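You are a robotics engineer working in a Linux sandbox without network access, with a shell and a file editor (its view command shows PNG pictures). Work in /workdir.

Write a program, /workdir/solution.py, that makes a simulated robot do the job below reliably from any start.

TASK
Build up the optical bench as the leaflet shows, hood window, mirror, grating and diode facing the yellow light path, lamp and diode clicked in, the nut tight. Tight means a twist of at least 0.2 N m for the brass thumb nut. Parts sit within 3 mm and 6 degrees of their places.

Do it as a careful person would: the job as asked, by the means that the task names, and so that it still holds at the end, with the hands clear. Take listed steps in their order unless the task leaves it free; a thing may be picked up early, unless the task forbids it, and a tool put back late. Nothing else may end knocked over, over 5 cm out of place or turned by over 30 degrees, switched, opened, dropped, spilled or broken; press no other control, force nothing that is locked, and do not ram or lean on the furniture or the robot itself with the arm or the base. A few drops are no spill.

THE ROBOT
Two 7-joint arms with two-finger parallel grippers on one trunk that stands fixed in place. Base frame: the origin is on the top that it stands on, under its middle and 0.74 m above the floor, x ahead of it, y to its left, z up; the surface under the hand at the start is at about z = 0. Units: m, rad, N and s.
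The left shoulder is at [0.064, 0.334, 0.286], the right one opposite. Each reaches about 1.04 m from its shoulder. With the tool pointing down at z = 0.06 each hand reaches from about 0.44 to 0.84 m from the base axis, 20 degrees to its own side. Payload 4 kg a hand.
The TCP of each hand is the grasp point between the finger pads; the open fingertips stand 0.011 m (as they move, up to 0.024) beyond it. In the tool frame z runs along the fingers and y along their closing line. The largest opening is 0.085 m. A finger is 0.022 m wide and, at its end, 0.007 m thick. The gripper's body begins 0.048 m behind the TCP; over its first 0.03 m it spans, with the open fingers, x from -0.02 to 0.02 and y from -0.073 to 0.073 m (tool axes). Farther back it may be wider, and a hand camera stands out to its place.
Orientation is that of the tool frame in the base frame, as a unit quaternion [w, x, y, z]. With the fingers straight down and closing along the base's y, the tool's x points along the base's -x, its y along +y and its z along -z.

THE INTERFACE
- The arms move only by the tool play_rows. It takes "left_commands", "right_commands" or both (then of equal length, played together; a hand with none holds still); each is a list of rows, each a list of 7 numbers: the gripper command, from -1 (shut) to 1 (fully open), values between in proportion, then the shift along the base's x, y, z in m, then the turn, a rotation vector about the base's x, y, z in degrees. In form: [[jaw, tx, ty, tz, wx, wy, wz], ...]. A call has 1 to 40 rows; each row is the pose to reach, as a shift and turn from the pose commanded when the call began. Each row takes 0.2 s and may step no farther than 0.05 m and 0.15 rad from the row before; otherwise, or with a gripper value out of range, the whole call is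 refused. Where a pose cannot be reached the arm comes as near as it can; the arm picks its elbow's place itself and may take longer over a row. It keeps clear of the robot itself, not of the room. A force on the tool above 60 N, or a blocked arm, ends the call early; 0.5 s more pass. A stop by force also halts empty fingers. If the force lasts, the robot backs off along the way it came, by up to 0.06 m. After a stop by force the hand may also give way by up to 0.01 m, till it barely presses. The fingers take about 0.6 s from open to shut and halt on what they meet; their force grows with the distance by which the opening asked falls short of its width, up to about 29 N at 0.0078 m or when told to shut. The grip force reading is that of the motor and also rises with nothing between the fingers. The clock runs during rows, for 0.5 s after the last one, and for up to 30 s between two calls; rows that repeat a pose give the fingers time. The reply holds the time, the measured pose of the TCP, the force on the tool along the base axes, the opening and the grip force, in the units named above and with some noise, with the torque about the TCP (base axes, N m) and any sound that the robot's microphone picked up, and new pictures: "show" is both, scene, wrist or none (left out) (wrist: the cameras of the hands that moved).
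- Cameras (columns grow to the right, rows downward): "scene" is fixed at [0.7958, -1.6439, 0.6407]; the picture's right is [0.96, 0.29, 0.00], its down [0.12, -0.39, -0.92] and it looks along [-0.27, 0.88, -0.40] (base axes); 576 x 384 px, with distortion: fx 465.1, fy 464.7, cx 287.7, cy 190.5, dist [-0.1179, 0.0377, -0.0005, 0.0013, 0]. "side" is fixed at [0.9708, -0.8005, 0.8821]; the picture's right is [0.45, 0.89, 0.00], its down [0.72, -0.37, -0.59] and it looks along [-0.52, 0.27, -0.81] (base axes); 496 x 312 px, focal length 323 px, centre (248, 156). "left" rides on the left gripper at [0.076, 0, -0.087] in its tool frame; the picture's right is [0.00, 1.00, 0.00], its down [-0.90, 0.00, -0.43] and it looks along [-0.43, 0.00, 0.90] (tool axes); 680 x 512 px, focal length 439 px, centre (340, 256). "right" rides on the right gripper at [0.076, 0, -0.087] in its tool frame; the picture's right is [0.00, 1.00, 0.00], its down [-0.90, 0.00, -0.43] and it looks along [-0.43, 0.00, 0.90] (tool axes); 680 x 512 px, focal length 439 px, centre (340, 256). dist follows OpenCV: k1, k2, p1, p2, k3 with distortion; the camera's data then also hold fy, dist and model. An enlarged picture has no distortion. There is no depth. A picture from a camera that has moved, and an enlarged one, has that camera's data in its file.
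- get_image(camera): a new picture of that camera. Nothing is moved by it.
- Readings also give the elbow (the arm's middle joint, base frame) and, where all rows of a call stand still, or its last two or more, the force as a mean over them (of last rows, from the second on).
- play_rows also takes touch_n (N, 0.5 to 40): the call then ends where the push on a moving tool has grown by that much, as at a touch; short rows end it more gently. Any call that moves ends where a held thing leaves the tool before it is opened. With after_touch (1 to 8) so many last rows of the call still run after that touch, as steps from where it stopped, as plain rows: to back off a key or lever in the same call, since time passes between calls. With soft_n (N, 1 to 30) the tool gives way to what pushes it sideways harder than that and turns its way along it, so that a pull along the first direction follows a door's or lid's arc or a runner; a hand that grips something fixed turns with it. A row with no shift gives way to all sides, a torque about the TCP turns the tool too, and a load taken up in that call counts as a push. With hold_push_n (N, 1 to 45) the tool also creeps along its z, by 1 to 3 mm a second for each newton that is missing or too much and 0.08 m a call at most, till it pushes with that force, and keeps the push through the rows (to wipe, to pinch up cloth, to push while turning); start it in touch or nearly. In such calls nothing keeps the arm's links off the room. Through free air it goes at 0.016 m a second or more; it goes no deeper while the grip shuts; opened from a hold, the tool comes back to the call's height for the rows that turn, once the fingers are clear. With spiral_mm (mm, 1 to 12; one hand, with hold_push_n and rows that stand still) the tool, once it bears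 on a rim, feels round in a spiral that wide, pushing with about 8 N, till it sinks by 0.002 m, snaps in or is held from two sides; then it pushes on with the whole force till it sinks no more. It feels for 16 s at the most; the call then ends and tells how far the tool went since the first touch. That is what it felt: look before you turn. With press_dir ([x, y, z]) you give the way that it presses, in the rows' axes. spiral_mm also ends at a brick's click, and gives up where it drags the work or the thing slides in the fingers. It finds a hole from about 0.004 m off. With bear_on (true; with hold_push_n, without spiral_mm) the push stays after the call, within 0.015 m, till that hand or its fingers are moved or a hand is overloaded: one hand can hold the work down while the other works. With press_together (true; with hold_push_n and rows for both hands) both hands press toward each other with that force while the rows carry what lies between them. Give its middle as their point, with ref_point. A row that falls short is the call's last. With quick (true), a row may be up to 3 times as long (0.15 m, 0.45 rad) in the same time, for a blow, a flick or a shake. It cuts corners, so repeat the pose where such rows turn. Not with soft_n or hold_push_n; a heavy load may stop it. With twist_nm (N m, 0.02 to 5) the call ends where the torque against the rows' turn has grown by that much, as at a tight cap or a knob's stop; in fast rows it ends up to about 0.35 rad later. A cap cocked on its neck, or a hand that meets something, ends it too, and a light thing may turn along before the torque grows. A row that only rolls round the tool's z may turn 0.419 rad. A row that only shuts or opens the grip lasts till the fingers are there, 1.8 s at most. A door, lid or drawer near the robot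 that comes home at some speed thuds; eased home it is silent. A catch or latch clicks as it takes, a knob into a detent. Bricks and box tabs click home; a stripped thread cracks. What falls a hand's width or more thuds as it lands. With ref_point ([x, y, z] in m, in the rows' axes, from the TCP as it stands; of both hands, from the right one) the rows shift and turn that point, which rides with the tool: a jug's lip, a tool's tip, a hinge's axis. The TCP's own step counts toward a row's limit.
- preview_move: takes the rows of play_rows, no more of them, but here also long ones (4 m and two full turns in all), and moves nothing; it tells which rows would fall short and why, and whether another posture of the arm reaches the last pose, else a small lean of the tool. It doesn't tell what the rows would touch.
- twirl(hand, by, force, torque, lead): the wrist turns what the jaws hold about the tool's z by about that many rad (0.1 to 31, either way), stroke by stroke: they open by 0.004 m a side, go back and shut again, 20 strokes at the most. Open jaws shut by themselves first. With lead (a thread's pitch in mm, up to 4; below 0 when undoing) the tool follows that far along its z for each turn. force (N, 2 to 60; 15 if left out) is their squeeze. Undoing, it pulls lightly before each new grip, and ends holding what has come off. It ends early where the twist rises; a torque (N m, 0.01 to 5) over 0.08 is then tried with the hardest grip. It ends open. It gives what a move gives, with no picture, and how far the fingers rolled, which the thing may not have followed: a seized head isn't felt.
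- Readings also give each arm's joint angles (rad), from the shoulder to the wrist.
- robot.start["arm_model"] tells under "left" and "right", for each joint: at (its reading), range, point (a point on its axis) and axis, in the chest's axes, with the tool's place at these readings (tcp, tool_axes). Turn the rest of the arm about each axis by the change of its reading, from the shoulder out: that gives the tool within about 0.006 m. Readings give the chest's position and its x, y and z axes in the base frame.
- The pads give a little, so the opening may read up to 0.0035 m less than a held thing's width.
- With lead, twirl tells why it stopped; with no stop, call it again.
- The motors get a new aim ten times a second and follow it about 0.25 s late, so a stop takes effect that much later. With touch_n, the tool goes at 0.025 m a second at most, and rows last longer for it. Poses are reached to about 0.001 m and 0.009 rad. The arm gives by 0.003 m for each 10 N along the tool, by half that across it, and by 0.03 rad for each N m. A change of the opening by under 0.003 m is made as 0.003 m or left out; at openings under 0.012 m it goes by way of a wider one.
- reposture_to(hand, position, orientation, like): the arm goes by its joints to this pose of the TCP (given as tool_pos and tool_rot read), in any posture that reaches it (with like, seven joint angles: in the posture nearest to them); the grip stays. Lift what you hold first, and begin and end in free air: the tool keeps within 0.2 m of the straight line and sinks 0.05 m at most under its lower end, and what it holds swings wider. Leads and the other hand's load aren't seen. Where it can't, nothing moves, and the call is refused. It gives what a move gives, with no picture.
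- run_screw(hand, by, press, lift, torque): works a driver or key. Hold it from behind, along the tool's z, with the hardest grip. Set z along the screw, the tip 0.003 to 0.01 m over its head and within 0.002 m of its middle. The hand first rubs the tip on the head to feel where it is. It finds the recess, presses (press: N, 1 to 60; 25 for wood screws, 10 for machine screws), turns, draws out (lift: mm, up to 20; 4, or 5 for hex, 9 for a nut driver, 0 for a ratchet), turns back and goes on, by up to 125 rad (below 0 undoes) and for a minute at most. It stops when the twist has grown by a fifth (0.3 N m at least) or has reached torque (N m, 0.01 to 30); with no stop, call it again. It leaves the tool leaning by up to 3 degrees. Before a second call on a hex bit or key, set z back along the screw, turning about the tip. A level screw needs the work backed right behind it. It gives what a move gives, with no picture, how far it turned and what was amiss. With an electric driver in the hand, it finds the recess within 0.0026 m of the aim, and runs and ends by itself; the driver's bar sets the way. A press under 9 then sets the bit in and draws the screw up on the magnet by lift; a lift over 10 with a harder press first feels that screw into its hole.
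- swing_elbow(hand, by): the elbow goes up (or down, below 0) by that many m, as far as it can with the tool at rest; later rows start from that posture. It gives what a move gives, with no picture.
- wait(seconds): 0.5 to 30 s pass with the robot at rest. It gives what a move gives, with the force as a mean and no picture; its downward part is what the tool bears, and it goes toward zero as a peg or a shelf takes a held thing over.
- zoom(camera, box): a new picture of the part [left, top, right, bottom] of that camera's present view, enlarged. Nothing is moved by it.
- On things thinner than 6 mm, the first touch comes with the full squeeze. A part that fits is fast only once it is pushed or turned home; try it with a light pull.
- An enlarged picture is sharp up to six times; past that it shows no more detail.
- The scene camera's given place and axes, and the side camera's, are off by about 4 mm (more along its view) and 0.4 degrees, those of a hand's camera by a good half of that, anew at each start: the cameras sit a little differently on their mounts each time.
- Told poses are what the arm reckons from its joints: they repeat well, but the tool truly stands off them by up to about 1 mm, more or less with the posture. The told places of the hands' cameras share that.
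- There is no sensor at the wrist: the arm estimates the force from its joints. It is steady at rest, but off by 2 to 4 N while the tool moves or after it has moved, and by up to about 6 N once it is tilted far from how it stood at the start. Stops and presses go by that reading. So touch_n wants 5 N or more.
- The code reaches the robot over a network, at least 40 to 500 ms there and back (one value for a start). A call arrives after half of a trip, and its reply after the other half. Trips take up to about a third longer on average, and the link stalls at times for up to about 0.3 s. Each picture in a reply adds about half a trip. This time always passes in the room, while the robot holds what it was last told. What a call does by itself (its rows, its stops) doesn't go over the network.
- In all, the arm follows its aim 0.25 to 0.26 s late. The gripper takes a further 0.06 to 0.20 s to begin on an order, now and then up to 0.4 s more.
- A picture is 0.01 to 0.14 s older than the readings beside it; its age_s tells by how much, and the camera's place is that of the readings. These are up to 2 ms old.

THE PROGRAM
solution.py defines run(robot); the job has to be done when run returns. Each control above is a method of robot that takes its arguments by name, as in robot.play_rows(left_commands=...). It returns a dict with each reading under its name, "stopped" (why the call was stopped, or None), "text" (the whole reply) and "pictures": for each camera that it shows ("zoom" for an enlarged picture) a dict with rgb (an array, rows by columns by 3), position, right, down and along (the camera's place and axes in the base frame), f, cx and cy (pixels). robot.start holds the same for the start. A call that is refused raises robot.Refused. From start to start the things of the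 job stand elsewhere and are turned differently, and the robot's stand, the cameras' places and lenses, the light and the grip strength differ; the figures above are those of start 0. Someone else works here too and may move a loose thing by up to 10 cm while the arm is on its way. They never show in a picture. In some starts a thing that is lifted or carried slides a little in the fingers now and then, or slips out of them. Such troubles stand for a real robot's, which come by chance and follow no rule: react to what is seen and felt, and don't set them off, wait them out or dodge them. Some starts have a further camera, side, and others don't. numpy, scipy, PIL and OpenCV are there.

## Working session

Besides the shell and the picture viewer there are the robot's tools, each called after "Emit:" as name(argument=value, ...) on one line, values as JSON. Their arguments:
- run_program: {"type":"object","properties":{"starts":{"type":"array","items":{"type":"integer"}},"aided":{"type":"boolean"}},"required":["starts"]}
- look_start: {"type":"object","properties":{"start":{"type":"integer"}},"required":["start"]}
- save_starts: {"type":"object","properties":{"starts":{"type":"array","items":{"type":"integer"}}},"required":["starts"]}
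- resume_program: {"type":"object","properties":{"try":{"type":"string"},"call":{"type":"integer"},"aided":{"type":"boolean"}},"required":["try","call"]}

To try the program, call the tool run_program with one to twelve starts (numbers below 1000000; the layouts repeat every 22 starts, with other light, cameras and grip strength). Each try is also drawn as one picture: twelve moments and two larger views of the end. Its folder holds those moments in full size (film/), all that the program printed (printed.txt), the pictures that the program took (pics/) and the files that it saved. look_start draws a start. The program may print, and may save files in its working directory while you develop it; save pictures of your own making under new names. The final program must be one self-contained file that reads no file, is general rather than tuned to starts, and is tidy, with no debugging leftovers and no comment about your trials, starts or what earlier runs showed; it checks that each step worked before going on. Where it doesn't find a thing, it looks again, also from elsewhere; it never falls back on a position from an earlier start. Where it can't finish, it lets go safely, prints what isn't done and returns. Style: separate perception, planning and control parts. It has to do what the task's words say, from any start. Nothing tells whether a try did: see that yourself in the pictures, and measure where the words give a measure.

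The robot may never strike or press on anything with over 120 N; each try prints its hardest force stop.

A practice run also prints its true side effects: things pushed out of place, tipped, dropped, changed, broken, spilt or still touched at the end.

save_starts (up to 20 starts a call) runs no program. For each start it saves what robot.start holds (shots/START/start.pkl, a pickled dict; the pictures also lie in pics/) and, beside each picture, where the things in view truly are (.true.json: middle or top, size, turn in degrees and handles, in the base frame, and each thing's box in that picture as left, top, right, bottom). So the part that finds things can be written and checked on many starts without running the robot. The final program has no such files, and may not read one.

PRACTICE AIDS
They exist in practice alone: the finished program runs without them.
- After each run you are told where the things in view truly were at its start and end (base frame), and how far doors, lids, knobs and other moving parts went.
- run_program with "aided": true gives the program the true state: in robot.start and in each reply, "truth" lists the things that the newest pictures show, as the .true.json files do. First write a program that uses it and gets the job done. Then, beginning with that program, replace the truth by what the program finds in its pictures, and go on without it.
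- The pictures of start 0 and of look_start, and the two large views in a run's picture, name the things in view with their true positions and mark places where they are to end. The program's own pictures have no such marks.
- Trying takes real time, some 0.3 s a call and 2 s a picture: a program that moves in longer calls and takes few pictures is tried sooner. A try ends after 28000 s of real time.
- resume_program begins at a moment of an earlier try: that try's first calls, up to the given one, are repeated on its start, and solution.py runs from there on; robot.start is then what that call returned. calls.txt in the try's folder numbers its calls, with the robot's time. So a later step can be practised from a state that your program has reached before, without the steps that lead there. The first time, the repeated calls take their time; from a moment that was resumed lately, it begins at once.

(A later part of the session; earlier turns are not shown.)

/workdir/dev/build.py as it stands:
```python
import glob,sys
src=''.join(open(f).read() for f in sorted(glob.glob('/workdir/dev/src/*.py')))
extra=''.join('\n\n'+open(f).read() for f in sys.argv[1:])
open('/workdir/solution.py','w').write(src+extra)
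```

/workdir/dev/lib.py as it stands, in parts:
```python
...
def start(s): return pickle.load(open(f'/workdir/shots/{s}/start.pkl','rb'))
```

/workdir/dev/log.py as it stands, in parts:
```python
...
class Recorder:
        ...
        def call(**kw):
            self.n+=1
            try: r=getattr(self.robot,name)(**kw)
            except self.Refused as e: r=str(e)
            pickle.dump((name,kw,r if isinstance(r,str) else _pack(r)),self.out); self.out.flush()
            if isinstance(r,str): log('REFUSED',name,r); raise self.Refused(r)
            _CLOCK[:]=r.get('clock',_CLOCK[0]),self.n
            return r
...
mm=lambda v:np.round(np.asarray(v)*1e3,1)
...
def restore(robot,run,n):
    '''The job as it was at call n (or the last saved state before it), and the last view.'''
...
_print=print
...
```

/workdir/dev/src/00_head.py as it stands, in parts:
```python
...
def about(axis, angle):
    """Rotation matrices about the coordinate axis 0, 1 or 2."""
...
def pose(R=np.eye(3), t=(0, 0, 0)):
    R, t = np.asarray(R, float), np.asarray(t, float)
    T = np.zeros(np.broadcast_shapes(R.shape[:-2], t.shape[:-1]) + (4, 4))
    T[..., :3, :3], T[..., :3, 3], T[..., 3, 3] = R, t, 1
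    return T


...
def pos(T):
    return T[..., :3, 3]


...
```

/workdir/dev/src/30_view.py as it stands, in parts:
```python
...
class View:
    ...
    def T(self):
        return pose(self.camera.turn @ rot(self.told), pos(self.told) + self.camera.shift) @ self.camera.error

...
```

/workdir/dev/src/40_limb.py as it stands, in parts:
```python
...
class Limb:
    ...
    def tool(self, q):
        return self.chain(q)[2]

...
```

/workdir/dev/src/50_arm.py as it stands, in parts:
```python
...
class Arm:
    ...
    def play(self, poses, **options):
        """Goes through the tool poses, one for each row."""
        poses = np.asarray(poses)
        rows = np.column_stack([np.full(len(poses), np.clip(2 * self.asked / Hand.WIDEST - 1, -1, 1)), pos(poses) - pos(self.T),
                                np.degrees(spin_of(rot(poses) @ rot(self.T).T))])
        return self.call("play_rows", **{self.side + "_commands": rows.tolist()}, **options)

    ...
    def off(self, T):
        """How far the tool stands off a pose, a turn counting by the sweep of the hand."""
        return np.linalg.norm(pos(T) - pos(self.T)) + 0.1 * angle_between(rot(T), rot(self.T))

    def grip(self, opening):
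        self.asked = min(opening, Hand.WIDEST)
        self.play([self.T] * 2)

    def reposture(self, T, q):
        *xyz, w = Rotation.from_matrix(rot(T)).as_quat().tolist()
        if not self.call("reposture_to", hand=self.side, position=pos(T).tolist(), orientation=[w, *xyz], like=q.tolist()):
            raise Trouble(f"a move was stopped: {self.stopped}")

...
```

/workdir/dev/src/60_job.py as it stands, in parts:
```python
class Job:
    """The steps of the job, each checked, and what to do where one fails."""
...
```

View /workdir/runs/012_start0/film.png

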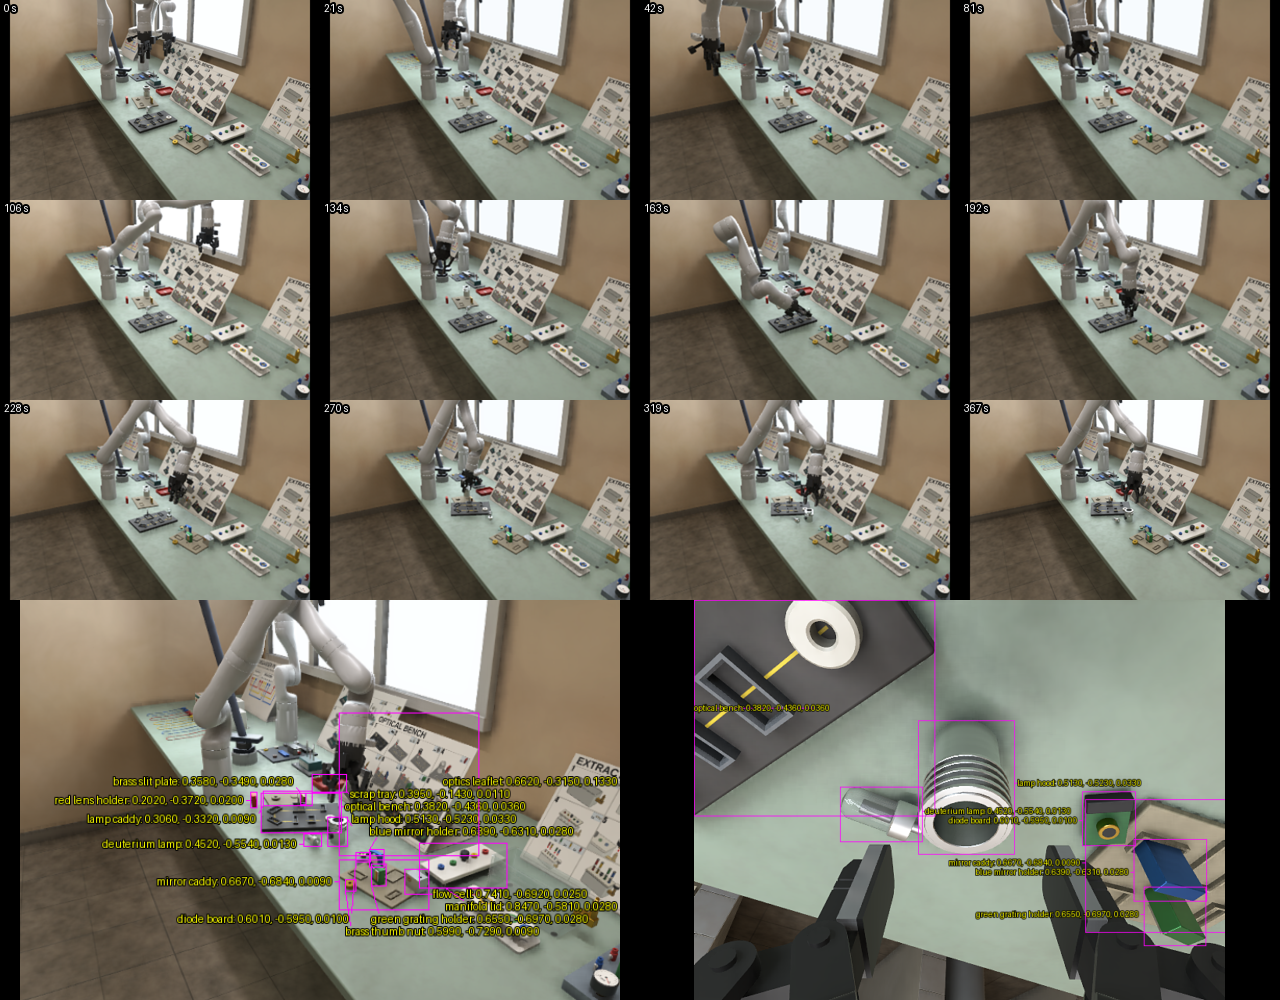

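```bash
cd /workdir; head -40 runs/012_start0/log.txt | cut -c1-120; for s in 8 14; do echo == $s; grep -v "route q\|find " runs/012_start$s/log.txt | tail -32 | cut -c1-420 | sed 's/right joints allow a turn about the tool.s z of://'; done
```

```text
[0] 0 /workdir/runs/012_start0
[2]   reposture [ 0.86 -0.1   0.    1.05  0.    1.75  2.22] [ 0.76 -0.1  -0.08  1.04 -0.02  1.75  2.23]
[4]   route q [-0.54  0.48  0.46  1.12 -0.21  1.59 -1.18] room 0.40 off 1.8
[6]   route q [-0.65  0.57  0.43  1.02 -0.29  1.58 -1.07] room 0.41 off 1.4
[8]   route q [-0.55 -0.46  0.33  2.1   0.03  1.28 -1.84] room 0.40 off 1.5
[11]   route q [0.6  0.02 0.43 1.76 0.14 1.46 1.91] room 0.53 off 1.4
[13]   route q [ 0.4   0.63  0.63  0.94 -0.25  1.64  1.39] room 0.35 off 1.3
[15]   route q [ 0.07  0.48  0.94  1.3  -0.34  1.61  0.97] room 0.38 off 1.2
[17]   route q [ 0.3   0.58  1.07  1.41 -0.48  0.85  0.53] room 0.70 off 0.9
[19]   route q [-0.6   0.66  1.42  1.33 -0.58  1.62 -0.27] room 0.37 off 1.7
[21]   route q [ 0.2   0.87  1.24  0.7  -0.92  1.93 -1.66] room 0.06 off 1.1
[23]   route q [ 2.14  0.51  2.05  1.85 -0.21  1.45 -0.95] room 0.54 off 1.1
[25]   route q [ 1.55 -0.69  2.29  0.98  0.39  1.63  0.69] room 0.36 off 1.1
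[26] find lens (array([ 202.3, -372.6,   20. ]), array([0., 0., 1.])) 0.9s
[26] find mirror (array([ 638.3, -632.2,   27.2]), array([0.01, 0.  , 1.  ])) 1.0s
[26] find grating (array([ 654.5, -697.9,   28. ]), array([-0.,  0.,  1.])) 1.0s
[26] find diode (array([ 600.5, -596.6,    8.7]), array([ 0.99, -0.08,  0.07])) 1.0s
[26] find slit (array([ 357.9, -349.5,   27.2]), array([0.03, 0.  , 1.  ])) 1.1s
[26] find nut (array([ 598.1, -730.7,    7.6]), array([0.  , 0.14, 0.99])) 0.8s
[26] find hood (array([ 288.7, -245.6,   41. ]), array([-0.,  0.,  1.])) 1.5s
[26] find cell (array([ 740.7, -693.5,   25. ]), array([ 0., -0.,  1.])) 4.5s
[26] find lamp False 4.6s
[27]   route q [ 1.59 -0.32  2.34  1.44  0.22  1.31 -0.05] room 0.56 off 1.0
[29]   route q [ 2.75 -0.48  2.36  1.24  0.6   1.63 -1.55] room 0.20 off 1.1
[31]   route q [ 2.3  -0.58  2.36  1.25  0.69  1.18 -1.06] room 0.54 off 1.2
[33]   route q [ 1.94  0.12  2.59  1.8   0.    1.48 -1.87] room 0.32 off 1.4
[35]   route q [ 1.45 -0.45  2.56  1.3   0.34  1.51 -1.3 ] room 0.35 off 1.7
[37]   route q [ 1.57 -0.67  2.12  1.42  0.52  0.76 -0.36] room 0.61 off 1.0
[39]   route q [ 2.92 -0.91  1.96  0.74  0.85  1.77  0.56] room 0.03 off 0.8
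[41]   route q [ 1.92 -0.46  0.85  1.96  0.37  1.52  0.95] room 0.47 off 1.2
[45]   route q [-0.46 -0.4   0.8   1.9   0.27  1.56 -2.24] room 0.43 off 1.1
[46] find lamp (array([ 368.7, -425. ,   11.6]), array([-0.51,  0.86, -0.03])) 0.7s
[46] grasp lamp w26 sp9 cost 4.8 tilt 39/52 0.0s
[48]   route q [0.45 0.74 0.19 1.92 0.47 1.01 0.53] room 0.58 off 1.3
[49]  follow lamp True m0.76 [0.4 0.  0.9] 1.4deg low -0.1 
[49] grasp lamp w26 sp9 cost 4.2 tilt 41/52 0.0s
[51]   move touch=10 off [ 0.5 -0.6 -0.2] F [0.9 0.6 1.8] w35.2 
[52]   move touch=8 off [-0.2 -0.2  0.3] F [1.3 1.  2. ] w35.2 
[53]   grip 0.0 -> 25.6 F [1.4 1.2 2.1]
[55]  held lamp m0.87 [ 0.5 -0.   0.5] rot [ 0. -0. -0.]
== 8
[0] 8 /workdir/runs/012_start8
[2]   reposture [ 0.82 -0.1   0.    1.05  0.    1.75  2.34] [ 0.78 -0.1  -0.03  1.05 -0.01  1.75  2.34]
[27] grasp diode w14 sp9 cost 4.5 tilt 40/38 0.0s
[29]  follow diode True m1.78 [ 1.  -0.   0.1] 0.8deg low -0.3 
[29] grasp diode w14 sp9 cost 4.0 tilt 40/38 0.0s
[31]   move touch=10 off [0.  0.5 0.3] F [ 0.1 -1.1  1. ] w23.3 
[32]   move touch=8 off [-0.3 -1.  -0.5] F [ 0.6 -2.   0.1] w23.3 
[33]   grip 0.0 -> 14.1 F [ 0.9 -2.   0.6]
[35]  held diode m1.14 [ 1.5  0.4 -0.1] rot [ 0. -0. -0.]
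[35] place diode ('seat', 'tilt 38') 0.0s
[37]  held diode m1.04 [-0.1 -0.2  0. ] rot [ 0. -0. -0.]
[37]  bench True s0.71 [-0.1 -0.3 -0.8] -0.05deg z-1.0
[38]   move touch=10 off [ 0.2  0.2 -0.6] F [-0.7  1.7  3.8] w14.1 
[39]  held diode m0.95 [0.2 0.  0.2] rot [0. 0. 0.]
[39]  bench True s0.67 [ 0.2 -0.2 -0.3] 0.04deg z-1.3
[41]   move touch=8 off [ 0.2 -0.1  1.9] F [-0.7  0.   7.5] w14.1 
[41] before push; goal z 51.5 z52.9 F [-0.7  0.   7.5] w14.1  [3.491, -4.363]
[42]   grip 23.0 -> 23.7 F [-0.2  0.2  2.8]
[44]  bench True s0.74 [-0.   0.1  0.5] -0.01deg z-0.8
[44]  follow diode True m1.50 [-1.   1.7 -1.1] 0.7deg low 14.5 misfit 1.9 0.5
[44] PRINT ['diode']
== 14
[35] place cell ('seat', 'tilt 17') 0.0s
[38]  held cell m1.14 [0.1 0.2 0.1] rot [0. 0. 0.]
[38]  bench True s0.82 [ 0.2 -0.1 -0.2] -0.02deg z-0.7
[39]   move touch=10 off [ 0.1 -0.9  0. ] F [ 0.3 -0.7 -0.6] w30.0 
[40]  held cell m1.13 [-0.  -0.4 -0.1] rot [0. 0. 0.]
[40]  bench True s0.84 [ 0.1 -0.1  0.1] -0.02deg z-0.6
[42]   move touch=8 off [-0.5  0.5  0.6] F [-0.7  0.5 -1.5] w30.0 
[43]   grip 39.0 -> 39.6 F [-0.1  0.2  1.3]
[45]  bench True s0.77 [-0.1  0.2  0.3] 0.00deg z-0.3
[45]  follow cell True m1.01 [ 1.1 -0.8  0.3] 0.7deg low 14.9 misfit 0.8 0.6
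[45] grasp nut w25 sp9 cost 1.5 tilt 0/0 0.0s
[47]  follow nut True m1.59 [ 0.4 -0.2  0. ] 0.0deg low -0.0 
[47] grasp nut w25 sp9 cost 1.1 tilt 0/0 0.0s
[49]   move touch=10 off [-0.1 -0.1  0. ] F [1.2 0.1 1.3] w34.4 
[50]   move touch=8 off [ 0.2 -0.5  0.1] F [ 0.6 -0.5  1. ] w34.4 
[51]   grip 0.0 -> 26.0 F [ 0.7 -0.5  1.2]
[53]  held nut m1.44 [-0.1 -0.1 -0.1] rot [ 0. -0.  0.]
[53] place nut ('seat', 'tilt 0') 0.0s
[55]  held nut m1.53 [0.1 0.2 0.5] rot [ 0.  0. -0.]
[55]  bench True s0.80 [-0.2 -0.6  0. ] 0.01deg z-0.3
[56]   move touch=10 off [ 0.3 -0.3 -0.3] F [1.8 1.2 0.7] w26.0 
[57]  held nut m1.53 [-0.1  0.  -0.8] rot [ 0. -0.  0.]
[57]  bench True s0.82 [-0.   0.1  0. ] -0.00deg z-0.2
[59]   move touch=8 off [ 0.2 -0.2  7.5] F [ 1.7 -0.1  1.1] w26.0 the force on the tool changed 
[59] before twirl z82.9 F [ 1.7 -0.1  1.1] w26.0  [2.269, -5.061] | stopped in row 11 (right hand): the force on the tool changed by as much as was asked; the commanded pose now lies on the row's line, as far along as the tool got
[61] twirl z81.7 F [ 1.1 -0.1  0.1] w38.8 fingers rolled: 12.497 | strokes: 6
[63] twirl z80.0 F [ 0.8 -0.5 -0.6] w38.8 fingers rolled: 14.661 | strokes: 6
[65] twirl z77.8 F [0.7 0.4 0.4] w39.2 fingers rolled: 10.996 | strokes: 6 | stopped: the twist at the wrist rose to the torque asked for
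[67]   grip 34.1 -> 34.4 F [0.7 0.4 0.4]
[69]  bench True s0.81 [-0.1  1.1 -0.2] -0.40deg z-0.4
[69]  follow nut True m1.42 [ 0.3 -1.4 -1.8] 1.6deg low 48.4 misfit 0.3 1.7
[69] PRINT ['cell', 'nut']
```

```bash
cd /workdir; for s in 5 13; do echo == $s; grep -v "find \|back z\|push [0-9]" runs/012_start$s/log.txt | awk '/grasp/{f=1} f' | cut -c1-200 | sed 's/right joints allow a turn about the tool.s z of://' | uniq; done; echo == 2; cat runs/012_start2/log.txt | uniq -c| cut -c1-150;  echo == 3; tail -30 runs/012_start3/log.txt | uniq -c| cut -c1-150
```

```text
== 5
[26] grasp lamp w26 sp14 cost 9.4 tilt 33/60 0.5s
[26]   no route
[27]   route q [-0.46  0.77  1.25  0.8  -0.79  1.93  0.04] room 0.06 off 1.5
[28]   reposture [ 1.36 -0.04  0.63  1.66  0.02  1.52 -2.82] [ 1.32 -0.03  0.59  1.65  0.01  1.52 -2.81]
[29]   route q [ 1.17  0.55  0.61  2.32 -0.05  0.87 -2.61] room 0.18 off 1.9
[30]  follow lamp True m0.77 [-0.3 -0.1  0.2] 1.7deg low 8.3 
[30] grasp lamp w26 sp14 cost 10.1 tilt 27/68 0.6s
[32]   route q [ 0.98  0.52  0.74  2.33 -0.21  0.87  0.57] room 0.17 off 1.7
[33]  follow lamp True m0.78 [ 0.5  0.3 -0.4] 0.8deg low 8.0 
[33] grasp lamp w26 sp14 cost 9.8 tilt 27/68 0.6s
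[35]   move touch=10 off [0.5 0.3 0. ] F [-3.3  0.5 -1.4] w40.5 
[36]   move touch=8 off [-0.7  0.1 -0.1] F [-1.5  1.3 -0.2] w40.5 
[37]   grip 0.0 -> 26.5 F [-1.6  1.6  0.3]
[38]   TEXT  [5.236, -4.712] | stopped in row 7 (right hand): the held thing left the tool; the commanded pose is now the measured one
[38]   move  off [-0.1 -0.4 -0. ] F [-1.1  2.2  0.3] w0.0 the held thing left the tool; 
[39] PRINT the lamp is not in the hand as it should be
[40]   grip 35.0 -> 34.8 F [-1.1  2.2  0.4]
[41] grasp lamp w26 sp9 cost 5.2 tilt 50/52 0.0s
[43]   route q [ 0.89  1.26  1.41  1.95 -0.56  1.73 -1.36] room 0.26 off 1.9
[44]  follow lamp False m-0.25 [0. 0. 0.] 0.0deg low 53.0 
[45]   route q [ 0.35  0.59  1.71  2.16 -0.35  1.52 -0.95] room 0.34 off 1.2
[47]   route q [ 1.17  1.12  1.87  1.77 -0.46  1.79 -1.63] room 0.20 off 0.5
[49]   route q [ 0.59  0.86  1.16  1.81 -0.3   1.48 -0.52] room 0.51 off 1.2
[50] grasp lamp w26 sp9 cost 6.3 tilt 35/60 0.1s
[50]   no route
[51]   route q [ 0.61  0.52  1.28  1.24 -0.5   1.72 -0.7 ] room 0.27 off 0.8
[52]   reposture [ 0.07 -0.   -0.63  1.63 -0.    1.52  2.95] [ 0.24 -0.   -0.46  1.63 -0.    1.52  2.95]
[53]   route q [ 0.39  0.61 -0.43  2.31  0.09  0.85  2.75] room 0.19 off 1.0
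[54]  follow lamp True m0.78 [-0.2 -0.   0.1] 2.2deg low -0.2 
[54] grasp lamp w22 sp9 cost 14.7 tilt 33/60 1.8s
[56]   move touch=10 off [ 0.   0.1 -0.2] F [-1.9  1.7  0.7] w30.5 
[57]   move touch=8 off [-0.6  0.1  0.5] F [-1.2  1.9  0.8] w30.5 
[58]   grip 0.0 -> 21.6 F [-1.2  1.8  0.7]
[60]  held lamp m0.83 [-0.2 -0.2 -0.2] rot [-0. -0. -0.]
[60] place lamp ('seat', 'tilt 60') 0.0s
[63]   route q [-0.99  0.9   0.44  2.16 -1.19  1.41  0.02] room 0.34 off 1.2
[64]  held lamp m0.98 [-0.3  0.4 -0.2] rot [ 0. -0.  0.]
[64]  bench True s0.76 [-0.1 -0.1 -0. ] -0.03deg z-0.0
[65]   move touch=10 off [ 0.5  0.9 -0.3] F [-2.3  2.4  0.3] w21.6 
[66]  held lamp m0.99 [-0.1 -0.1 -0.1] rot [ 0. -0.  0.]
[66]  bench True s0.74 [-0.1 -0.2  0.1] -0.04deg z0.1
[68]   move touch=8 off [ 0.3 -0.2  2.4] F [-3.   1.4  6.9] w21.6 
[68] before push; goal z 62.9 z64.8 F [-3.   1.4  6.9] w21.6  [3.316, -5.411]
[69]   TEXT  [3.316, -5.411] | heard: snap
[69]   move touch=12 off [-0.6 -0.4  2.9] F [-4.7  0.9 14. ] w21.6 
[71]   move touch=18 off [-0.8 -0.5  4.1] F [-8.4 -0.9 22.8] w21.6 
[73]   move touch=25 off [-0.6 -0.6  2.2] F [-12.1  -0.5  31.3] w21.6 
[75]   move touch=32 off [-0.8 -0.8  3.5] F [-12.5  -2.3  32.6] w21.6 
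[77]   move touch=40 off [-1.2 -1.1  4.6] F [-13.6  -2.4  40.2] w21.6 
[79]  held lamp m0.91 [-2.8 -0.1 -1.6] rot [0. 0. 0.]
[80]   grip 30.9 -> 30.5 F [-2.5  0.  -0.5]
[82]  bench True s0.72 [-0.4 -0.4 -0.1] 0.12deg z-0.0
[82]  follow lamp True m0.87 [-1.4 -1.1  0.3] 1.5deg low 16.2 misfit 1.0 1.7
[82] grasp hood w40 sp9 cost 8.1 tilt 45/135 0.1s
[83]   route q [-1.46  0.72  0.8   2.28 -0.73  1.32  0.24] room 0.22 off 0.7
[84]  follow hood True m0.88 [-0.8 -0.4 -0. ] 0.2deg low 0.0 
[84] grasp hood w40 sp9 cost 7.7 tilt 45/135 0.1s
[86]   move touch=10 off [ 0.  -0.1  0.2] F [-1.3 -0.5  1.9] w49.7 
[87]   move touch=8 off [ 0.5 -0.2 -0.1] F [-2.1  0.6  0.5] w49.7 
[88]   grip 0.0 -> 40.0 F [-2.1  0.7  0.7]
[90]  held hood m0.74 [-0.1  0.1 -0.1] rot [-0. -0. -0.]
[90] place hood ('rest [-0.52  0.85  0.07] at [ 265.7 -447.3   20. ]', 'tilt 49') 2.1s
[91]   route q [ 0.66  1.16  1.05  2.02 -0.36  1.09 -1.97] room 0.48 off 1.0
[92]  held hood m0.77 [ 0.3 -0.1  0. ] rot [0. 0. 0.]
[94]   move touch=6 off [0.6 0.7 1. ] F [-0.5  0.6  3.4] w40.0 
[95]   grip 49.0 -> 49.1 F [-0.3  0.4  3.1]
[96] grasp hood w45 sp9 cost 3.4 tilt 57/30 0.0s
[98]   route q [-1.09  1.25  1.1   2.14 -0.93  1.82 -2.88] room 0.08 off 0.9
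[99]  follow hood True m0.96 [ 0.7  0.  -1.2] 0.8deg low -0.9 
[99] grasp hood w45 sp9 cost 2.9 tilt 56/30 0.0s
[101]   move touch=10 off [-0.3 -0.5 -0.7] F [-1.2  0.1  1.2] w54.3 
[102]   move touch=8 off [-0.1  0.4  0.2] F [-2.7  0.2  2.1] w54.3 
[103]   grip 0.0 -> 44.3 F [-2.8  0.   2.2]
[105]  held hood m0.93 [-1.   0.2  0.3] rot [ 0. -0.  0.]
[105] place hood ('seat', 'tilt 30') 0.0s
[105]   no route
[105] PRINT there is no clear way for the arm
[106]   move touch=6 off [-0.4  0.4 -0.4] F [-1.6  1.2  0.1] w44.3 
[107]   grip 54.3 -> 54.0 F [-1.6  0.7  0.7]
[108] grasp hood w45 sp9 cost 2.8 tilt 56/30 0.0s
[109]   route q [-1.09  1.24  1.1   2.15 -0.93  1.8  -2.87] room 0.08 off 1.0
[110]  follow hood True m0.96 [ 0.3 -1.4 -0.5] 0.4deg low -0.8 
[110] grasp hood w45 sp9 cost 2.9 tilt 56/30 0.0s
[112]   move touch=10 off [-0.5  0.1 -0. ] F [-1.   0.3  2.1] w54.0 
[113]   move touch=8 off [-0.1 -0.6  0.4] F [-2.3  2.3  3.3] w54.0 
[114]   grip 0.0 -> 44.3 F [-2.3  2.3  2.9]
[116]  held hood m0.93 [0.3 0.4 0.2] rot [-0. -0. -0.]
[116] place hood ('seat', 'tilt 30') 0.0s
[116]   no route
[116] PRINT there is no clear way for the arm
[117]   move touch=6 off [ 0.   0.5 -0. ] F [-1.9 -0.3  1.1] w44.3 
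[118]   grip 54.3 -> 54.0 F [-2.  -0.2  2.2]
[119] grasp hood w45 sp9 cost 2.9 tilt 57/30 0.0s
[120]   route q [-1.09  1.24  1.09  2.15 -0.93  1.81 -2.88] room 0.07 off 0.7
[121]  follow hood True m0.97 [ 0.2 -0.1 -0.6] 0.5deg low -0.8 
[121] grasp hood w45 sp9 cost 2.9 tilt 56/30 0.0s
[123]   move touch=10 off [-0.1 -0.5 -0.1] F [-2.7  1.3  2.8] w54.0 
[124]   move touch=8 off [-0.7 -0.2  0.4] F [-3.3  0.8  1. ] w54.0 
[125]   grip 0.0 -> 44.3 F [-3.3  0.9  1.1]
[127]  held hood m0.95 [ 1.3  0.2 -0.2] rot [-0. -0.  0.]
[127] place hood ('seat', 'tilt 30') 0.0s
[127]   no route
[127] PRINT there is no clear way for the arm
[128]   move touch=6 off [0.5 0.8 1. ] F [-0.7  0.6  2.4] w44.3 
[129]   grip 54.3 -> 54.0 F [-1.3  0.7  0.9]
[130] PRINT ['lamp']
== 13
[27] grasp lamp w26 sp9 cost 8.4 tilt 4/90 0.2s
[28]   route q [-0.31  1.17  0.79  0.63 -0.64  1.49 -1.4 ] room 0.33 off 1.6
[29]  follow lamp True m0.86 [ 0.7  0.9 -0.6] 1.1deg low 6.6 
[29] grasp lamp w26 sp9 cost 8.3 tilt 3/90 0.2s
[31]   move touch=10 off [-0.5 -0.1 -0.5] F [ 0.6  0.6 -1. ] w34.3 
[32]   move touch=8 off [-0.   0.4 -0.1] F [ 0.6 -0.7  0.4] w34.3 
[33]   grip 0.0 -> 25.5 F [-0.1  0.1  0. ]
[35]  held lamp m0.77 [-0.1  1.3 -1.8] rot [-0.1 -0.3  1.9]
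[35] place lamp ('rest [-1.    0.   -0.07] at [514.  739.5  14.5]', 'tilt 4') 0.2s
[36]   route q [-0.29  1.03  0.79  1.25 -0.65  1.1  -0.9 ] room 0.89 off 1.7
[37]  held lamp m0.72 [-0.1  0.4 -0.1] rot [-0. -0.  0.]
[39]   move touch=6 off [-0.3 -0.5  0.8] F [0.4 0.4 0.2] w25.5 
[40]   grip 35.0 -> 35.1 F [0.1 0.2 0.8]
[41] grasp lamp w26 sp9 cost 4.1 tilt 56/38 0.0s
[42]   route q [ 0.35  1.39  1.12  1.3  -0.17  0.99 -1.65] room 0.71 off 2.1
[43]  follow lamp True m0.73 [-0.6 -0.4 -1.8] 0.4deg low -1.4 
[43] grasp lamp w26 sp9 cost 3.7 tilt 56/38 0.0s
[45]   move touch=10 off [0.3 0.4 0.2] F [-0.4 -1.6  2. ] w35.1 
[46]   move touch=8 off [ 0.2 -0.8  0.2] F [-0.8 -1.7  1.2] w35.1 
[47]   grip 0.0 -> 25.5 F [-0.8 -1.7  1.2]
[49]  held lamp m0.84 [ 1.5  1.2 -0.8] rot [0. 0. 0.]
[49] place lamp ('seat', 'tilt 38') 0.0s
[51]   route q [0.11 0.75 0.17 1.83 0.47 1.02 0.6 ] room 0.67 off 1.2
[52]  held lamp m0.92 [0.1 0.5 0.2] rot [0. 0. 0.]
[52]  bench True s0.80 [-1.9 -1.3  0.1] -0.19deg z-0.8
[53]   move touch=10 off [-0.3  0.1  0.3] F [-0.8 -0.3  0.2] w25.5 
[54]  held lamp m0.91 [-0.1 -0.  -0.1] rot [-0. -0. -0.]
[54]  bench True s0.78 [-0.5  0.3  0.2] 0.14deg z-0.6
[56]   move touch=8 off [ 1.3 -0.6  2.4] F [ 0.9 -1.8  8. ] w25.5 
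[56] before push; goal z 51.2 z53.1 F [ 0.9 -1.8  8. ] w25.5 left joints allow a turn about the tool's z of: [2.967, -5.236]
[57]   TEXT left joints allow a turn about the tool's z of: [2.967, -5.236] | heard: snap
[57]   move touch=12 off [ 1.9 -1.6  3.7] F [ 1.9 -7.  16.1] w25.5 
[59]   move touch=18 off [ 1.9 -1.8  4.9] F [  5.  -11.7  29.2] w25.5 
[61]   move touch=25 off [ 1.3 -0.9  2.8] F [  7.  -12.6  37. ] w25.5 
[63]   move touch=32 off [ 1.6 -1.3  4.4] F [  7.8 -14.9  39.1] w25.5 
[65]   move touch=40 off [ 1.8 -1.7  6.4] F [  8.7 -17.4  46.5] w25.5 
[67]  held lamp m0.80 [-2.4  0.  -3.1] rot [-0.  0. -0.]
[68]   grip 35.0 -> 35.1 F [-0.5 -1.2  1. ]
[70]  bench True s0.83 [-0.2 -1.1 -0.1] 0.37deg z-0.7
[70]  follow lamp True m0.87 [ 0.8 -1.7  0.6] 0.1deg low 16.0 misfit 1.8 0.2
[70] grasp hood None 0.6s
[70] PRINT the hood can't be gripped
[70] grasp hood None 0.6s
[70] PRINT the hood can't be gripped
[70] grasp hood None 0.6s
[70] PRINT the hood can't be gripped
[70] grasp hood None 0.6s
[70] PRINT the hood can't be gripped
[70] PRINT ['lamp']
== 2
      1 [0] 2 /workdir/runs/012_start2
      1 [1]   TEXT left hand out of reach, approached as far as the arm can: row 4 (row 4: joint 6 at its end (1 is at the shoulder); short by 0.011 m
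      1 [2]   reposture [ 0.72 -0.1   0.    1.05  0.    1.75  2.43] [ 0.71 -0.1  -0.01  1.05  0.    1.75  2.43]
      1 [4]   route q [-0.17  0.2   0.22  1.56  0.21  1.33 -1.78] room 0.66 off 1.4
      1 [6]   route q [-0.21 -0.36  0.16  2.12  0.37  1.02 -2.23] room 0.38 off 2.0
      1 [8]   route q [ 1.13 -0.78  1.81  1.17  0.48  1.58 -0.88] room 0.41 off 1.0
     28 [9]   no route
      1 [9] find lens (array([ 327.6, -470.7,   31.3]), array([ 0.04, -0.04,  1.  ])) 0.4s
      1 [9] find mirror (array([ 741.5, -675.9,   23.6]), array([-0.02,  0.04,  1.  ])) 0.5s
      1 [9] find grating (array([ 651.4, -681.7,   27. ]), array([ 0.05, -0.29,  0.95])) 0.4s
      1 [9] find diode (array([ 615.6, -774.4,   12.9]), array([ 0.93,  0.02, -0.36])) 0.4s
      1 [9] find slit (array([ 408. , -423.8,   28.7]), array([-0.03,  0.05,  1.  ])) 0.4s
      1 [9] find nut False 0.1s
      1 [9] find hood False 3.9s
      1 [9] find cell False 2.1s
      1 [9] find lamp False 1.3s
      1 [9] grasp diode w14 sp9 cost 9.9 tilt 54/65 0.1s
      4 [9]   no route
      1 [9] PRINT there is no clear way for the arm
      1 [9] grasp diode w14 sp9 cost 9.9 tilt 54/65 0.1s
      4 [9]   no route
      1 [9] PRINT there is no clear way for the arm
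      1 [9] grasp diode w14 sp9 cost 9.9 tilt 54/65 0.1s
      4 [9]   no route
      1 [9] PRINT there is no clear way for the arm
      1 [9] grasp diode w14 sp9 cost 9.9 tilt 54/65 0.1s
      4 [9]   no route
      1 [9] PRINT there is no clear way for the arm
      1 [9] PRINT []
== 3
      1 [37]   move touch=10 off [-0.4  0.3  0. ] F [-0.5  0.6 -3.1] w29.6 
      1 [38]  held cell m0.90 [ 0.1 -0.3  0.2] rot [ 0. -0.  0.]
      1 [38]  bench True s0.80 [ 0.1 -0.  -0.2] -0.02deg z0.2
      1 [40]   move touch=8 off [-0.4  0.4  1.2] F [ 0.3 -1.8 -2. ] w29.6 
      1 [41]   grip 39.0 -> 39.8 F [-0.6 -2.2 -0.2]
      1 [43]  bench True s0.79 [-0.1 -0.   0.1] 0.00deg z0.3
      1 [43]  follow cell True m1.11 [ 0.5 -0.4 -0.7] 0.5deg low 15.2 misfit 0.2 0.7
      1 [43] grasp nut w25 sp5 cost 21.2 tilt 30/150 3.3s
      1 [44]   route q [-0.62  1.19  0.22  0.68 -0.74  1.12 -1.8 ] room 0.38 off 1.2
      1 [45]  follow nut True m1.37 [-1.5 -0.6  1.5] 1.0deg low 1.3 
      1 [45] grasp nut w25 sp18 cost 17.5 tilt 38/142 3.0s
      1 [46]   route q [-0.74  1.27  0.1   0.59 -0.81  1.2  -1.59] room 0.29 off 0.7
      1 [47]  follow nut False m-0.51 [0. 0. 0.] 0.0deg low 1.3 
      1 [48]   route q [-0.51  1.01  0.31  0.72 -0.49  1.09 -1.43] room 0.42 off 0.5
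      1 [50]   route q [-0.52  0.67  0.24  1.53 -1.15  0.65 -2.23] room 0.50 off 0.9
      1 [53]   route q [-0.7   1.03 -0.33  0.53 -0.09  1.18  1.55] room 0.23 off 1.8
      1 [54] find nut (array([ 781.9, -739.2,    6.6]), array([-0.02, -0.01, -1.  ])) 0.4s
      1 [54] grasp nut w25 sp5 cost 20.4 tilt 53/128 3.3s
      1 [54]   no route
      1 [54] PRINT there is no clear way for the arm
      1 [54] grasp nut w25 sp5 cost 20.4 tilt 53/128 3.1s
      1 [54]   no route
      1 [54] PRINT there is no clear way for the arm
      1 [54] grasp nut w25 sp5 cost 20.4 tilt 53/128 3.1s
      1 [54]   no route
      1 [54] PRINT there is no clear way for the arm
      1 [54] grasp nut w25 sp5 cost 20.4 tilt 53/128 3.1s
      1 [54]   no route
      1 [54] PRINT there is no clear way for the arm
      1 [54] PRINT ['cell']
```

```bash
cd /workdir; tail -12 runs/012_start14/calls.txt | cut -c1-200; sed -n 26,30p runs/012_start5/calls.txt | cut -c1-150; sed -n 50,54p runs/012_start5/calls.txt | cut -c1-150; cat > dev/x7.py <<'EOF'
def _say(arm,what,r):
    _print(what,'t%.1f z%.1f'%(r['clock'],arm.T[2,3]*1e3),'yaw %.1f'%np.degrees(lean_yaw(arm.T)),'F',arm.force,'M',r['right_ft_torque'],'w%.1f'%(arm.opening*1e3),' | '.join(l[:110] for l in arm.text.split('\n') if not l.startswith(('left_','right_','right joints','chest','clock','truth'))))
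lean_yaw=lambda T:np.arctan2(T[1,0],T[0,0])
def main(robot):
    job,view=restore(robot,'012_start14',63); arm=job.arm; last={}
    note=arm.note
    def n2(r): last['r']=r; note(r)
    arm.note=n2
    say=lambda w:_say(arm,w,last['r'])
    def truth():
        r=robot.get_image(camera='right'); _print([t for t in r.get('truth',[]) if 'nut' in t['name'] or t['name']=='optical bench'])
    truth()
    arm.call('twirl',hand='right',by=31,force=15,lead=1.25); say('twirl'); truth()
    for tw in (0.15,0.25,0.35,0.45):
        arm.call('wait',seconds=0.5); say('rest')
        arm.grip(0.0); say('grip'); T0=arm.T
        arm.play(T0@pose(about(2,np.arange(1,31)*0.02)),twist_nm=tw); say('twist %.2f'%tw)
        arm.call('wait',seconds=0.6); say('hold')
        arm.grip(0.036); say('open'); truth()
EOF
python3 dev/build.py dev/log.py dev/x7.py
```

```text
58 138.9 s play_rows
59 141.7 s play_rows
60 141.8 s zoom
61 200.6 s twirl
62 200.8 s zoom
63 262.7 s twirl
64 262.9 s zoom
65 328.1 s twirl
66 328.2 s zoom
67 329.6 s play_rows
68 332.1 s play_rows
69 332.2 s zoom
26 55.6 s get_image
27 82.4 s play_rows
28 91.5 s reposture_to
29 95.2 s play_rows
30 95.4 s zoom
50 140.6 s zoom
51 144.9 s play_rows
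52 156.2 s reposture_to
53 160.1 s play_rows
54 160.3 s zoom
```

Emit:
resume_program(try="012_start14", call=63, aided=true)

```text
start 14: the program ran to its end; ended at 373 s after 27 calls; force stops 0; side effects: none; picture: runs/013_start14/film.png
truly, at the start (base frame, m): optical bench middle [0.404, -0.554, 0.031], turned -120.0 degrees; red lens holder middle [0.361, -0.383, 0.028], turned -146.0 degrees; brass slit plate middle [0.365, -0.339, 0.028], turned 40.0 degrees; blue mirror holder middle [0.686, -0.794, 0.02], turned -39.0 degrees; green grating holder middle [0.531, -0.737, 0.01], turned -180.0 degrees; flow cell middle [0.724, -0.712, 0.025], turned 41.0 degrees; lamp hood middle [0.297, -0.24, 0.041], turned 137.0 degrees; diode board middle [0.695, -0.633, 0.01], turned 45.0 degrees; deuterium lamp middle [0.258, -0.403, 0.012], turned -92.0 degrees; brass thumb nut middle [0.601, -0.589, 0.008], turned 104.0 degrees; pump leaflet middle [0.422, 0.21, 0.133], turned -45.0 degrees; scrap tray middle [0.395, -0.143, 0.011], turned -45.0 degrees; mirror caddy middle [0.642, -0.694, 0.009], turned -45.0 degrees; steel head block middle [0.16, 0.134, 0.023], turned -45.0 degrees; wash housing middle [0.197, 0.171, 0.015], turned -45.0 degrees; optics leaflet middle [0.639, -0.349, 0.133], turned -41.0 degrees
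truly, at the end (base frame, m): optical bench middle [0.404, -0.553, 0.031], turned -120.0 degrees; red lens holder middle [0.361, -0.383, 0.028], turned -146.0 degrees; brass slit plate middle [0.365, -0.339, 0.028], turned 40.0 degrees; blue mirror holder middle [0.686, -0.794, 0.02], turned -39.0 degrees; green grating holder middle [0.531, -0.737, 0.01], turned -180.0 degrees; flow cell middle [0.372, -0.542, 0.032], turned -120.0 degrees; lamp hood middle [0.297, -0.24, 0.041], turned 137.0 degrees; diode board middle [0.695, -0.633, 0.01], turned 45.0 degrees; deuterium lamp middle [0.258, -0.403, 0.012], turned -92.0 degrees; brass thumb nut middle [0.358, -0.533, 0.056], turned 41.0 degrees; lamp caddy middle [0.311, -0.325, 0.009], turned -50.0 degrees; optics leaflet middle [0.639, -0.349, 0.133], turned -41.0 degrees; mirror caddy middle [0.642, -0.694, 0.009], turned -45.0 degrees; scrap tray middle [0.395, -0.143, 0.011], turned -45.0 degrees
 'yaw': -120.0, 'tilt': 0, 'foot_top_z': [0.0, 0.062]}, {'name': 'brass thumb nut', 'centre': [0.358, -0.533, 0.056], 'size': [0.026, 0.026, 0.015], 'yaw': 48.0, 'tilt': 0, 'foot_top_z': [0.049, 0.064]}]
rest t343.6 z78.5 yaw 3.0 F [-0.1 -0.8 -0.3] M [-0.04, -0.1, 0.02] w36.4 
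grip t345.1 z78.6 yaw 3.0 F [-0.2 -0.7 -0.1] M [-0.13, -0.02, 0.06] w25.2 
twist 0.25 t347.0 z78.6 yaw 0.5 F [ 0.  -0.4  0.3] M [-0.06, -0.12, -0.25] w25.2 stopped in row 4 (right hand): the torque grew by the amount asked; the commanded pose is now the measured one
hold t348.3 z78.6 yaw 0.6 F [ 0.1 -0.2 -0.1] M [-0.24, -0.07, -0.14] w25.2 
open t349.5 z78.5 yaw 0.6 F [ 0.  -0.7 -0.2] M [-0.13, -0.14, -0.14] w36.4 
[{'name': 'optical bench', 'centre': [0.404, -0.553, 0.031], 'size': [0.23, 0.136, 0.062], 'yaw': -120.0, 'tilt': 0, 'foot_top_z': [0.0, 0.062]}, {'name': 'brass thumb nut', 'centre': [0.358, -0.533, 0.056], 'size': [0.026, 0.026, 0.015], 'yaw': 48.0, 'tilt': 0, 'foot_top_z': [0.049, 0.064]}]
rest t351.0 z78.5 yaw 0.6 F [ 0.  -0.8 -0.2] M [-0.12, -0.14, -0.15] w36.4 
grip t352.4 z78.6 yaw 0.7 F [-0.3 -0.6 -0.1] M [-0.16, -0.13, -0.03] w25.2 
twist 0.35 t354.7 z78.7 yaw -3.4 F [ 1.1 -0.2  0.6] M [-0.21, -0.04, -0.19] w25.2 stopped in row 6 (right hand): the torque grew by the amount asked; the commanded pose is now the measured one
hold t356.0 z78.7 yaw -3.3 F [ 0.2 -0.3  0.7] M [-0.15, -0.02, -0.16] w25.2 
open t357.4 z78.6 yaw -3.2 F [ 1.1 -0.3  0.5] M [-0.15, -0.04, -0.2] w36.4 
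[{'name': 'optical bench', 'centre': [0.404, -0.553, 0.031], 'size': [0.23, 0.136, 0.062], 'yaw': -120.0, 'tilt': 0, 'foot_top_z': [0.0, 0.062]}, {'name': 'brass thumb nut', 'centre': [0.358, -0.533, 0.056], 'size': [0.026, 0.026, 0.015], 'yaw': 45.0, 'tilt': 0, 'foot_top_z': [0.049, 0.064]}]
rest t358.8 z78.6 yaw -3.2 F [ 1.1 -0.4  0.6] M [-0.14, -0.05, -0.19] w36.4 
grip t360.3 z78.7 yaw -3.2 F [ 1.1 -0.2  0.5] M [-0.17, -0.08, -0.19] w25.2 
twist 0.45 t369.8 z78.5 yaw -36.8 F [ 1.2 -1.9  0.4] M [-0.07, 0.17, 0.12] w25.6 
hold t371.1 z78.4 yaw -37.2 F [ 1.4 -0.9  0. ] M [-0.17, 0.25, -0.01] w25.6 
open t372.3 z78.5 yaw -37.7 F [ 0.7 -1.2 -0.3] M [-0.11, -0.04, -0.22] w36.4 
[{'name': 'optical bench', 'centre': [0.404, -0.553, 0.031], 'size': [0.23, 0.136, 0.062], 'yaw': -120.0, 'tilt': 0, 'foot_top_z': [0.0, 0.062]}, {'name': 'brass thumb nut', 'centre': [0.358, -0.533, 0.056], 'size': [0.026, 0.026, 0.015], 'yaw': 41.0, 'tilt': 0, 'foot_top_z': [0.049, 0.064]}]
sim 372s real 233s cpu 1s 101MB
```

```bash
cd /workdir; head -8 runs/013_start14/printed.txt | cut -c1-400; cat > dev/x7.py <<'EOF'
def main(robot):
    job,view=restore(robot,'012_start14',63); arm=job.arm; last={}
    note=arm.note
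    def n2(r): last['r']=r; note(r)
    arm.note=n2
    def say(w):
        r=last['r']; t={t['name']:t for t in robot.get_image(camera='right')['truth']}
        _print(w,'t%.0f z%.1f'%(r['clock'],arm.T[2,3]*1e3),'M',r['right_ft_torque'][2],'f',r['right_finger_force'],'nut',t['brass thumb nut']['yaw'],'bench',t['optical bench']['yaw'],' | '.join(l[:70] for l in arm.text.split('\n') if not l.startswith(('left_','right_','right joints','chest','clock','truth'))))
    arm.call('twirl',hand='right',by=31,force=15,lead=1.25); say('twirl')
    for tq in (0.1,0.15,0.2,0.25,0.3,0.3,0.35,0.4,0.5,0.6,0.8):
        arm.call('twirl',hand='right',by=0.5,force=15,torque=tq,lead=1.25); say('twirl %.2f'%tq)
EOF
python3 dev/build.py dev/log.py dev/x7.py
```

```text
[{'name': 'optical bench', 'centre': [0.404, -0.553, 0.031], 'size': [0.23, 0.136, 0.062], 'yaw': -120.0, 'tilt': 0, 'foot_top_z': [0.0, 0.062]}, {'name': 'brass thumb nut', 'centre': [0.358, -0.533, 0.058], 'size': [0.026, 0.026, 0.015], 'yaw': -45.0, 'tilt': 0, 'foot_top_z': [0.051, 0.066]}]
twirl t336.0 z78.5 yaw 3.2 F [ 0.2 -0.2  0.4] M [-0.1, -0.06, -0.09] w39.2 fingers rolled: 11.24 | strokes: 7 | stopped: it turns too hard, or the strokes slip, at about 0.35 N m
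[{'name': 'optical bench', 'centre': [0.404, -0.553, 0.031], 'size': [0.23, 0.136, 0.062], 'yaw': -120.0, 'tilt': 0, 'foot_top_z': [0.0, 0.062]}, {'name': 'brass thumb nut', 'centre': [0.358, -0.533, 0.056], 'size': [0.026, 0.026, 0.015], 'yaw': 48.0, 'tilt': 0, 'foot_top_z': [0.049, 0.064]}]
rest t337.5 z78.6 yaw 3.2 F [ 0.2 -0.3  0.5] M [-0.1, -0.09, -0.09] w39.2 
grip t338.7 z78.6 yaw 3.2 F [0.  0.2 0.6] M [-0.21, -0.01, -0.01] w25.2 
twist 0.15 t339.7 z78.6 yaw 2.9 F [-0.1 -0.1  0. ] M [-0.05, -0.08, -0.16] w25.2 stopped in row 2 (right hand): the torque grew by the amount asked; the commanded pose is now the measured one
hold t341.0 z78.6 yaw 3.0 F [-0.3 -0.8 -0.3] M [-0.07, -0.12, 0.02] w25.2 
open t342.2 z78.5 yaw 3.0 F [-0.1 -0.8 -0.3] M [-0.05, -0.09, 0.02] w36.4 
```

Emit:
resume_program(try="012_start14", call=63, aided=true)

```text
start 14: the program ran to its end; ended at 444 s after 24 calls; force stops 0; side effects: none; picture: runs/014_start14/film.png
truly, at the start (base frame, m): optical bench middle [0.404, -0.554, 0.031], turned -120.0 degrees; red lens holder middle [0.361, -0.383, 0.028], turned -146.0 degrees; brass slit plate middle [0.365, -0.339, 0.028], turned 40.0 degrees; blue mirror holder middle [0.686, -0.794, 0.02], turned -39.0 degrees; green grating holder middle [0.531, -0.737, 0.01], turned -180.0 degrees; flow cell middle [0.724, -0.712, 0.025], turned 41.0 degrees; lamp hood middle [0.297, -0.24, 0.041], turned 137.0 degrees; diode board middle [0.695, -0.633, 0.01], turned 45.0 degrees; deuterium lamp middle [0.258, -0.403, 0.012], turned -92.0 degrees; brass thumb nut middle [0.601, -0.589, 0.008], turned 104.0 degrees; pump leaflet middle [0.422, 0.21, 0.133], turned -45.0 degrees; scrap tray middle [0.395,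 -0.143, 0.011], turned -45.0 degrees; mirror caddy middle [0.642, -0.694, 0.009], turned -45.0 degrees; steel head block middle [0.16, 0.134, 0.023], turned -45.0 degrees; wash housing middle [0.197, 0.171, 0.015], turned -45.0 degrees; optics leaflet middle [0.639, -0.349, 0.133], turned -41.0 degrees
truly, at the end (base frame, m): optical bench middle [0.403, -0.552, 0.031], turned -120.0 degrees; red lens holder middle [0.361, -0.383, 0.028], turned -146.0 degrees; brass slit plate middle [0.365, -0.339, 0.028], turned 40.0 degrees; blue mirror holder middle [0.686, -0.794, 0.02], turned -39.0 degrees; green grating holder middle [0.531, -0.737, 0.01], turned -180.0 degrees; flow cell middle [0.372, -0.541, 0.032], turned -120.0 degrees; lamp hood middle [0.297, -0.24, 0.041], turned 137.0 degrees; diode board middle [0.695, -0.633, 0.01], turned 45.0 degrees; deuterium lamp middle [0.258, -0.403, 0.012], turned -92.0 degrees; brass thumb nut middle [0.357, -0.532, 0.056], turned 41.0 degrees; lamp caddy middle [0.311, -0.325, 0.009], turned -50.0 degrees; optics leaflet middle [0.639, -0.349, 0.133], turned -41.0 degrees; mirror caddy middle [0.642, -0.694, 0.009], turned -45.0 degrees; scrap tray middle [0.395, -0.143, 0.011], turned -45.0 degrees
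twirl t336 z79.7 M -0.16 f 0.1 nut 48.0 bench -120.0 fingers rolled: 11.24 | strokes: 7 | stopped: it turns too hard, or the strokes slip, at about 0.41 N m
twirl 0.10 t347 z79.6 M -0.18 f 0.1 nut 48.0 bench -120.0 fingers rolled: 0.0 | strokes: 2 | stopped: the twist at the wrist rose to the torque asked for
twirl 0.15 t359 z79.5 M -0.11 f 0.0 nut 47.0 bench -120.0 fingers rolled: 0.017 | strokes: 2 | stopped: the twist at the wrist rose to the torque asked for
twirl 0.20 t371 z79.5 M -0.16 f 0.1 nut 45.0 bench -120.0 fingers rolled: 0.0 | strokes: 2 | stopped: the twist at the wrist rose to the torque asked for
twirl 0.25 t383 z79.3 M -0.08 f 0.2 nut 43.0 bench -120.0 fingers rolled: 0.017 | strokes: 2 | stopped: the twist at the wrist rose to the torque asked for
twirl 0.30 t395 z79.3 M 0.04 f 0.1 nut 43.0 bench -120.0 fingers rolled: 0.017 | strokes: 2 | stopped: the twist at the wrist rose to the torque asked for
twirl 0.30 t406 z79.3 M -0.08 f 0.0 nut 42.0 bench -120.0 fingers rolled: 0.017 | strokes: 2 | stopped: the twist at the wrist rose to the torque asked for
twirl 0.35 t418 z79.2 M -0.11 f 0.1 nut 42.0 bench -120.0 fingers rolled: 0.017 | strokes: 2 | stopped: the twist at the wrist rose to the torque asked for
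twirl 0.40 t424 z79.0 M -0.04 f 0.1 nut 42.0 bench -120.0 fingers rolled: 0.506 | strokes: 1
twirl 0.50 t430 z78.8 M -0.12 f 0.0 nut 41.0 bench -120.0 fingers rolled: 0.506 | strokes: 1
twirl 0.60 t437 z79.0 M -0.15 f 0.2 nut 41.0 bench -120.0 fingers rolled: 0.506 | strokes: 1
twirl 0.80 t444 z78.9 M -0.06 f 0.0 nut 41.0 bench -120.0 fingers rolled: 0.506 | strokes: 1
sim 444s real 329s cpu 1s 100MB
```

```bash
cd /workdir; cat > dev/x7.py <<'EOF'
def main(robot):
    job=Job(robot); arm=job.arms[1]; L=arm.limb
    def go(q):
        q=np.array(q,float); q0=arm.q; t=_CLOCK[0]
        try: arm.reposture(L.tool(q),q)
        except Trouble as e: _print(str(e)[:250])
        _print('max %.2f t %.1f'%(np.abs(q-q0).max(),_CLOCK[0]-t),'dq',arm.q-q,'off %.1f'%(arm.off(L.tool(q))*1e3),mm(pos(arm.T)))
    if robot.start['right_tool_pos'][0]==0.3684:
        _print(arm.q); go([-1.3,0.7,0.6,0.9,-0.8,1.3,1.0])
    else:
        q=np.array([-0.5,0.3,0.3,1.4,-0.1,1.4,-1.0]); go(q)
        for d in ([0.05,0,0,0,0,0,0],[-0.2,0,0,0,0,0,0],[0,0,0,0,0,0,0.5],[0,0,0,0,0,0,1],[0,0,0,0,0,0,2],[-0.5,0,0,0,0,0,0],[1,0,0,0,0,0,0]):
            q=q+d; go(q)
        go([-0.8,0.9,0.6,1.2,-0.5,1.2,1.0]); go([-0.3,0.75,-0.4,1.5,0.3,1.0,1.0]); go([-0.9,1.2,1.0,1.6,-1.0,1.7,0.0]); go([-0.6,0.3,0,1.0,0,1.8,0.0]); go([-0.6,0.3,0,1.0,3.0,-1.8,3.0]);go([-0.6,0.3,0,1.0,0,1.8,0.0])
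EOF
python3 dev/build.py dev/log.py dev/x7.py
```

```text
(no output)
```

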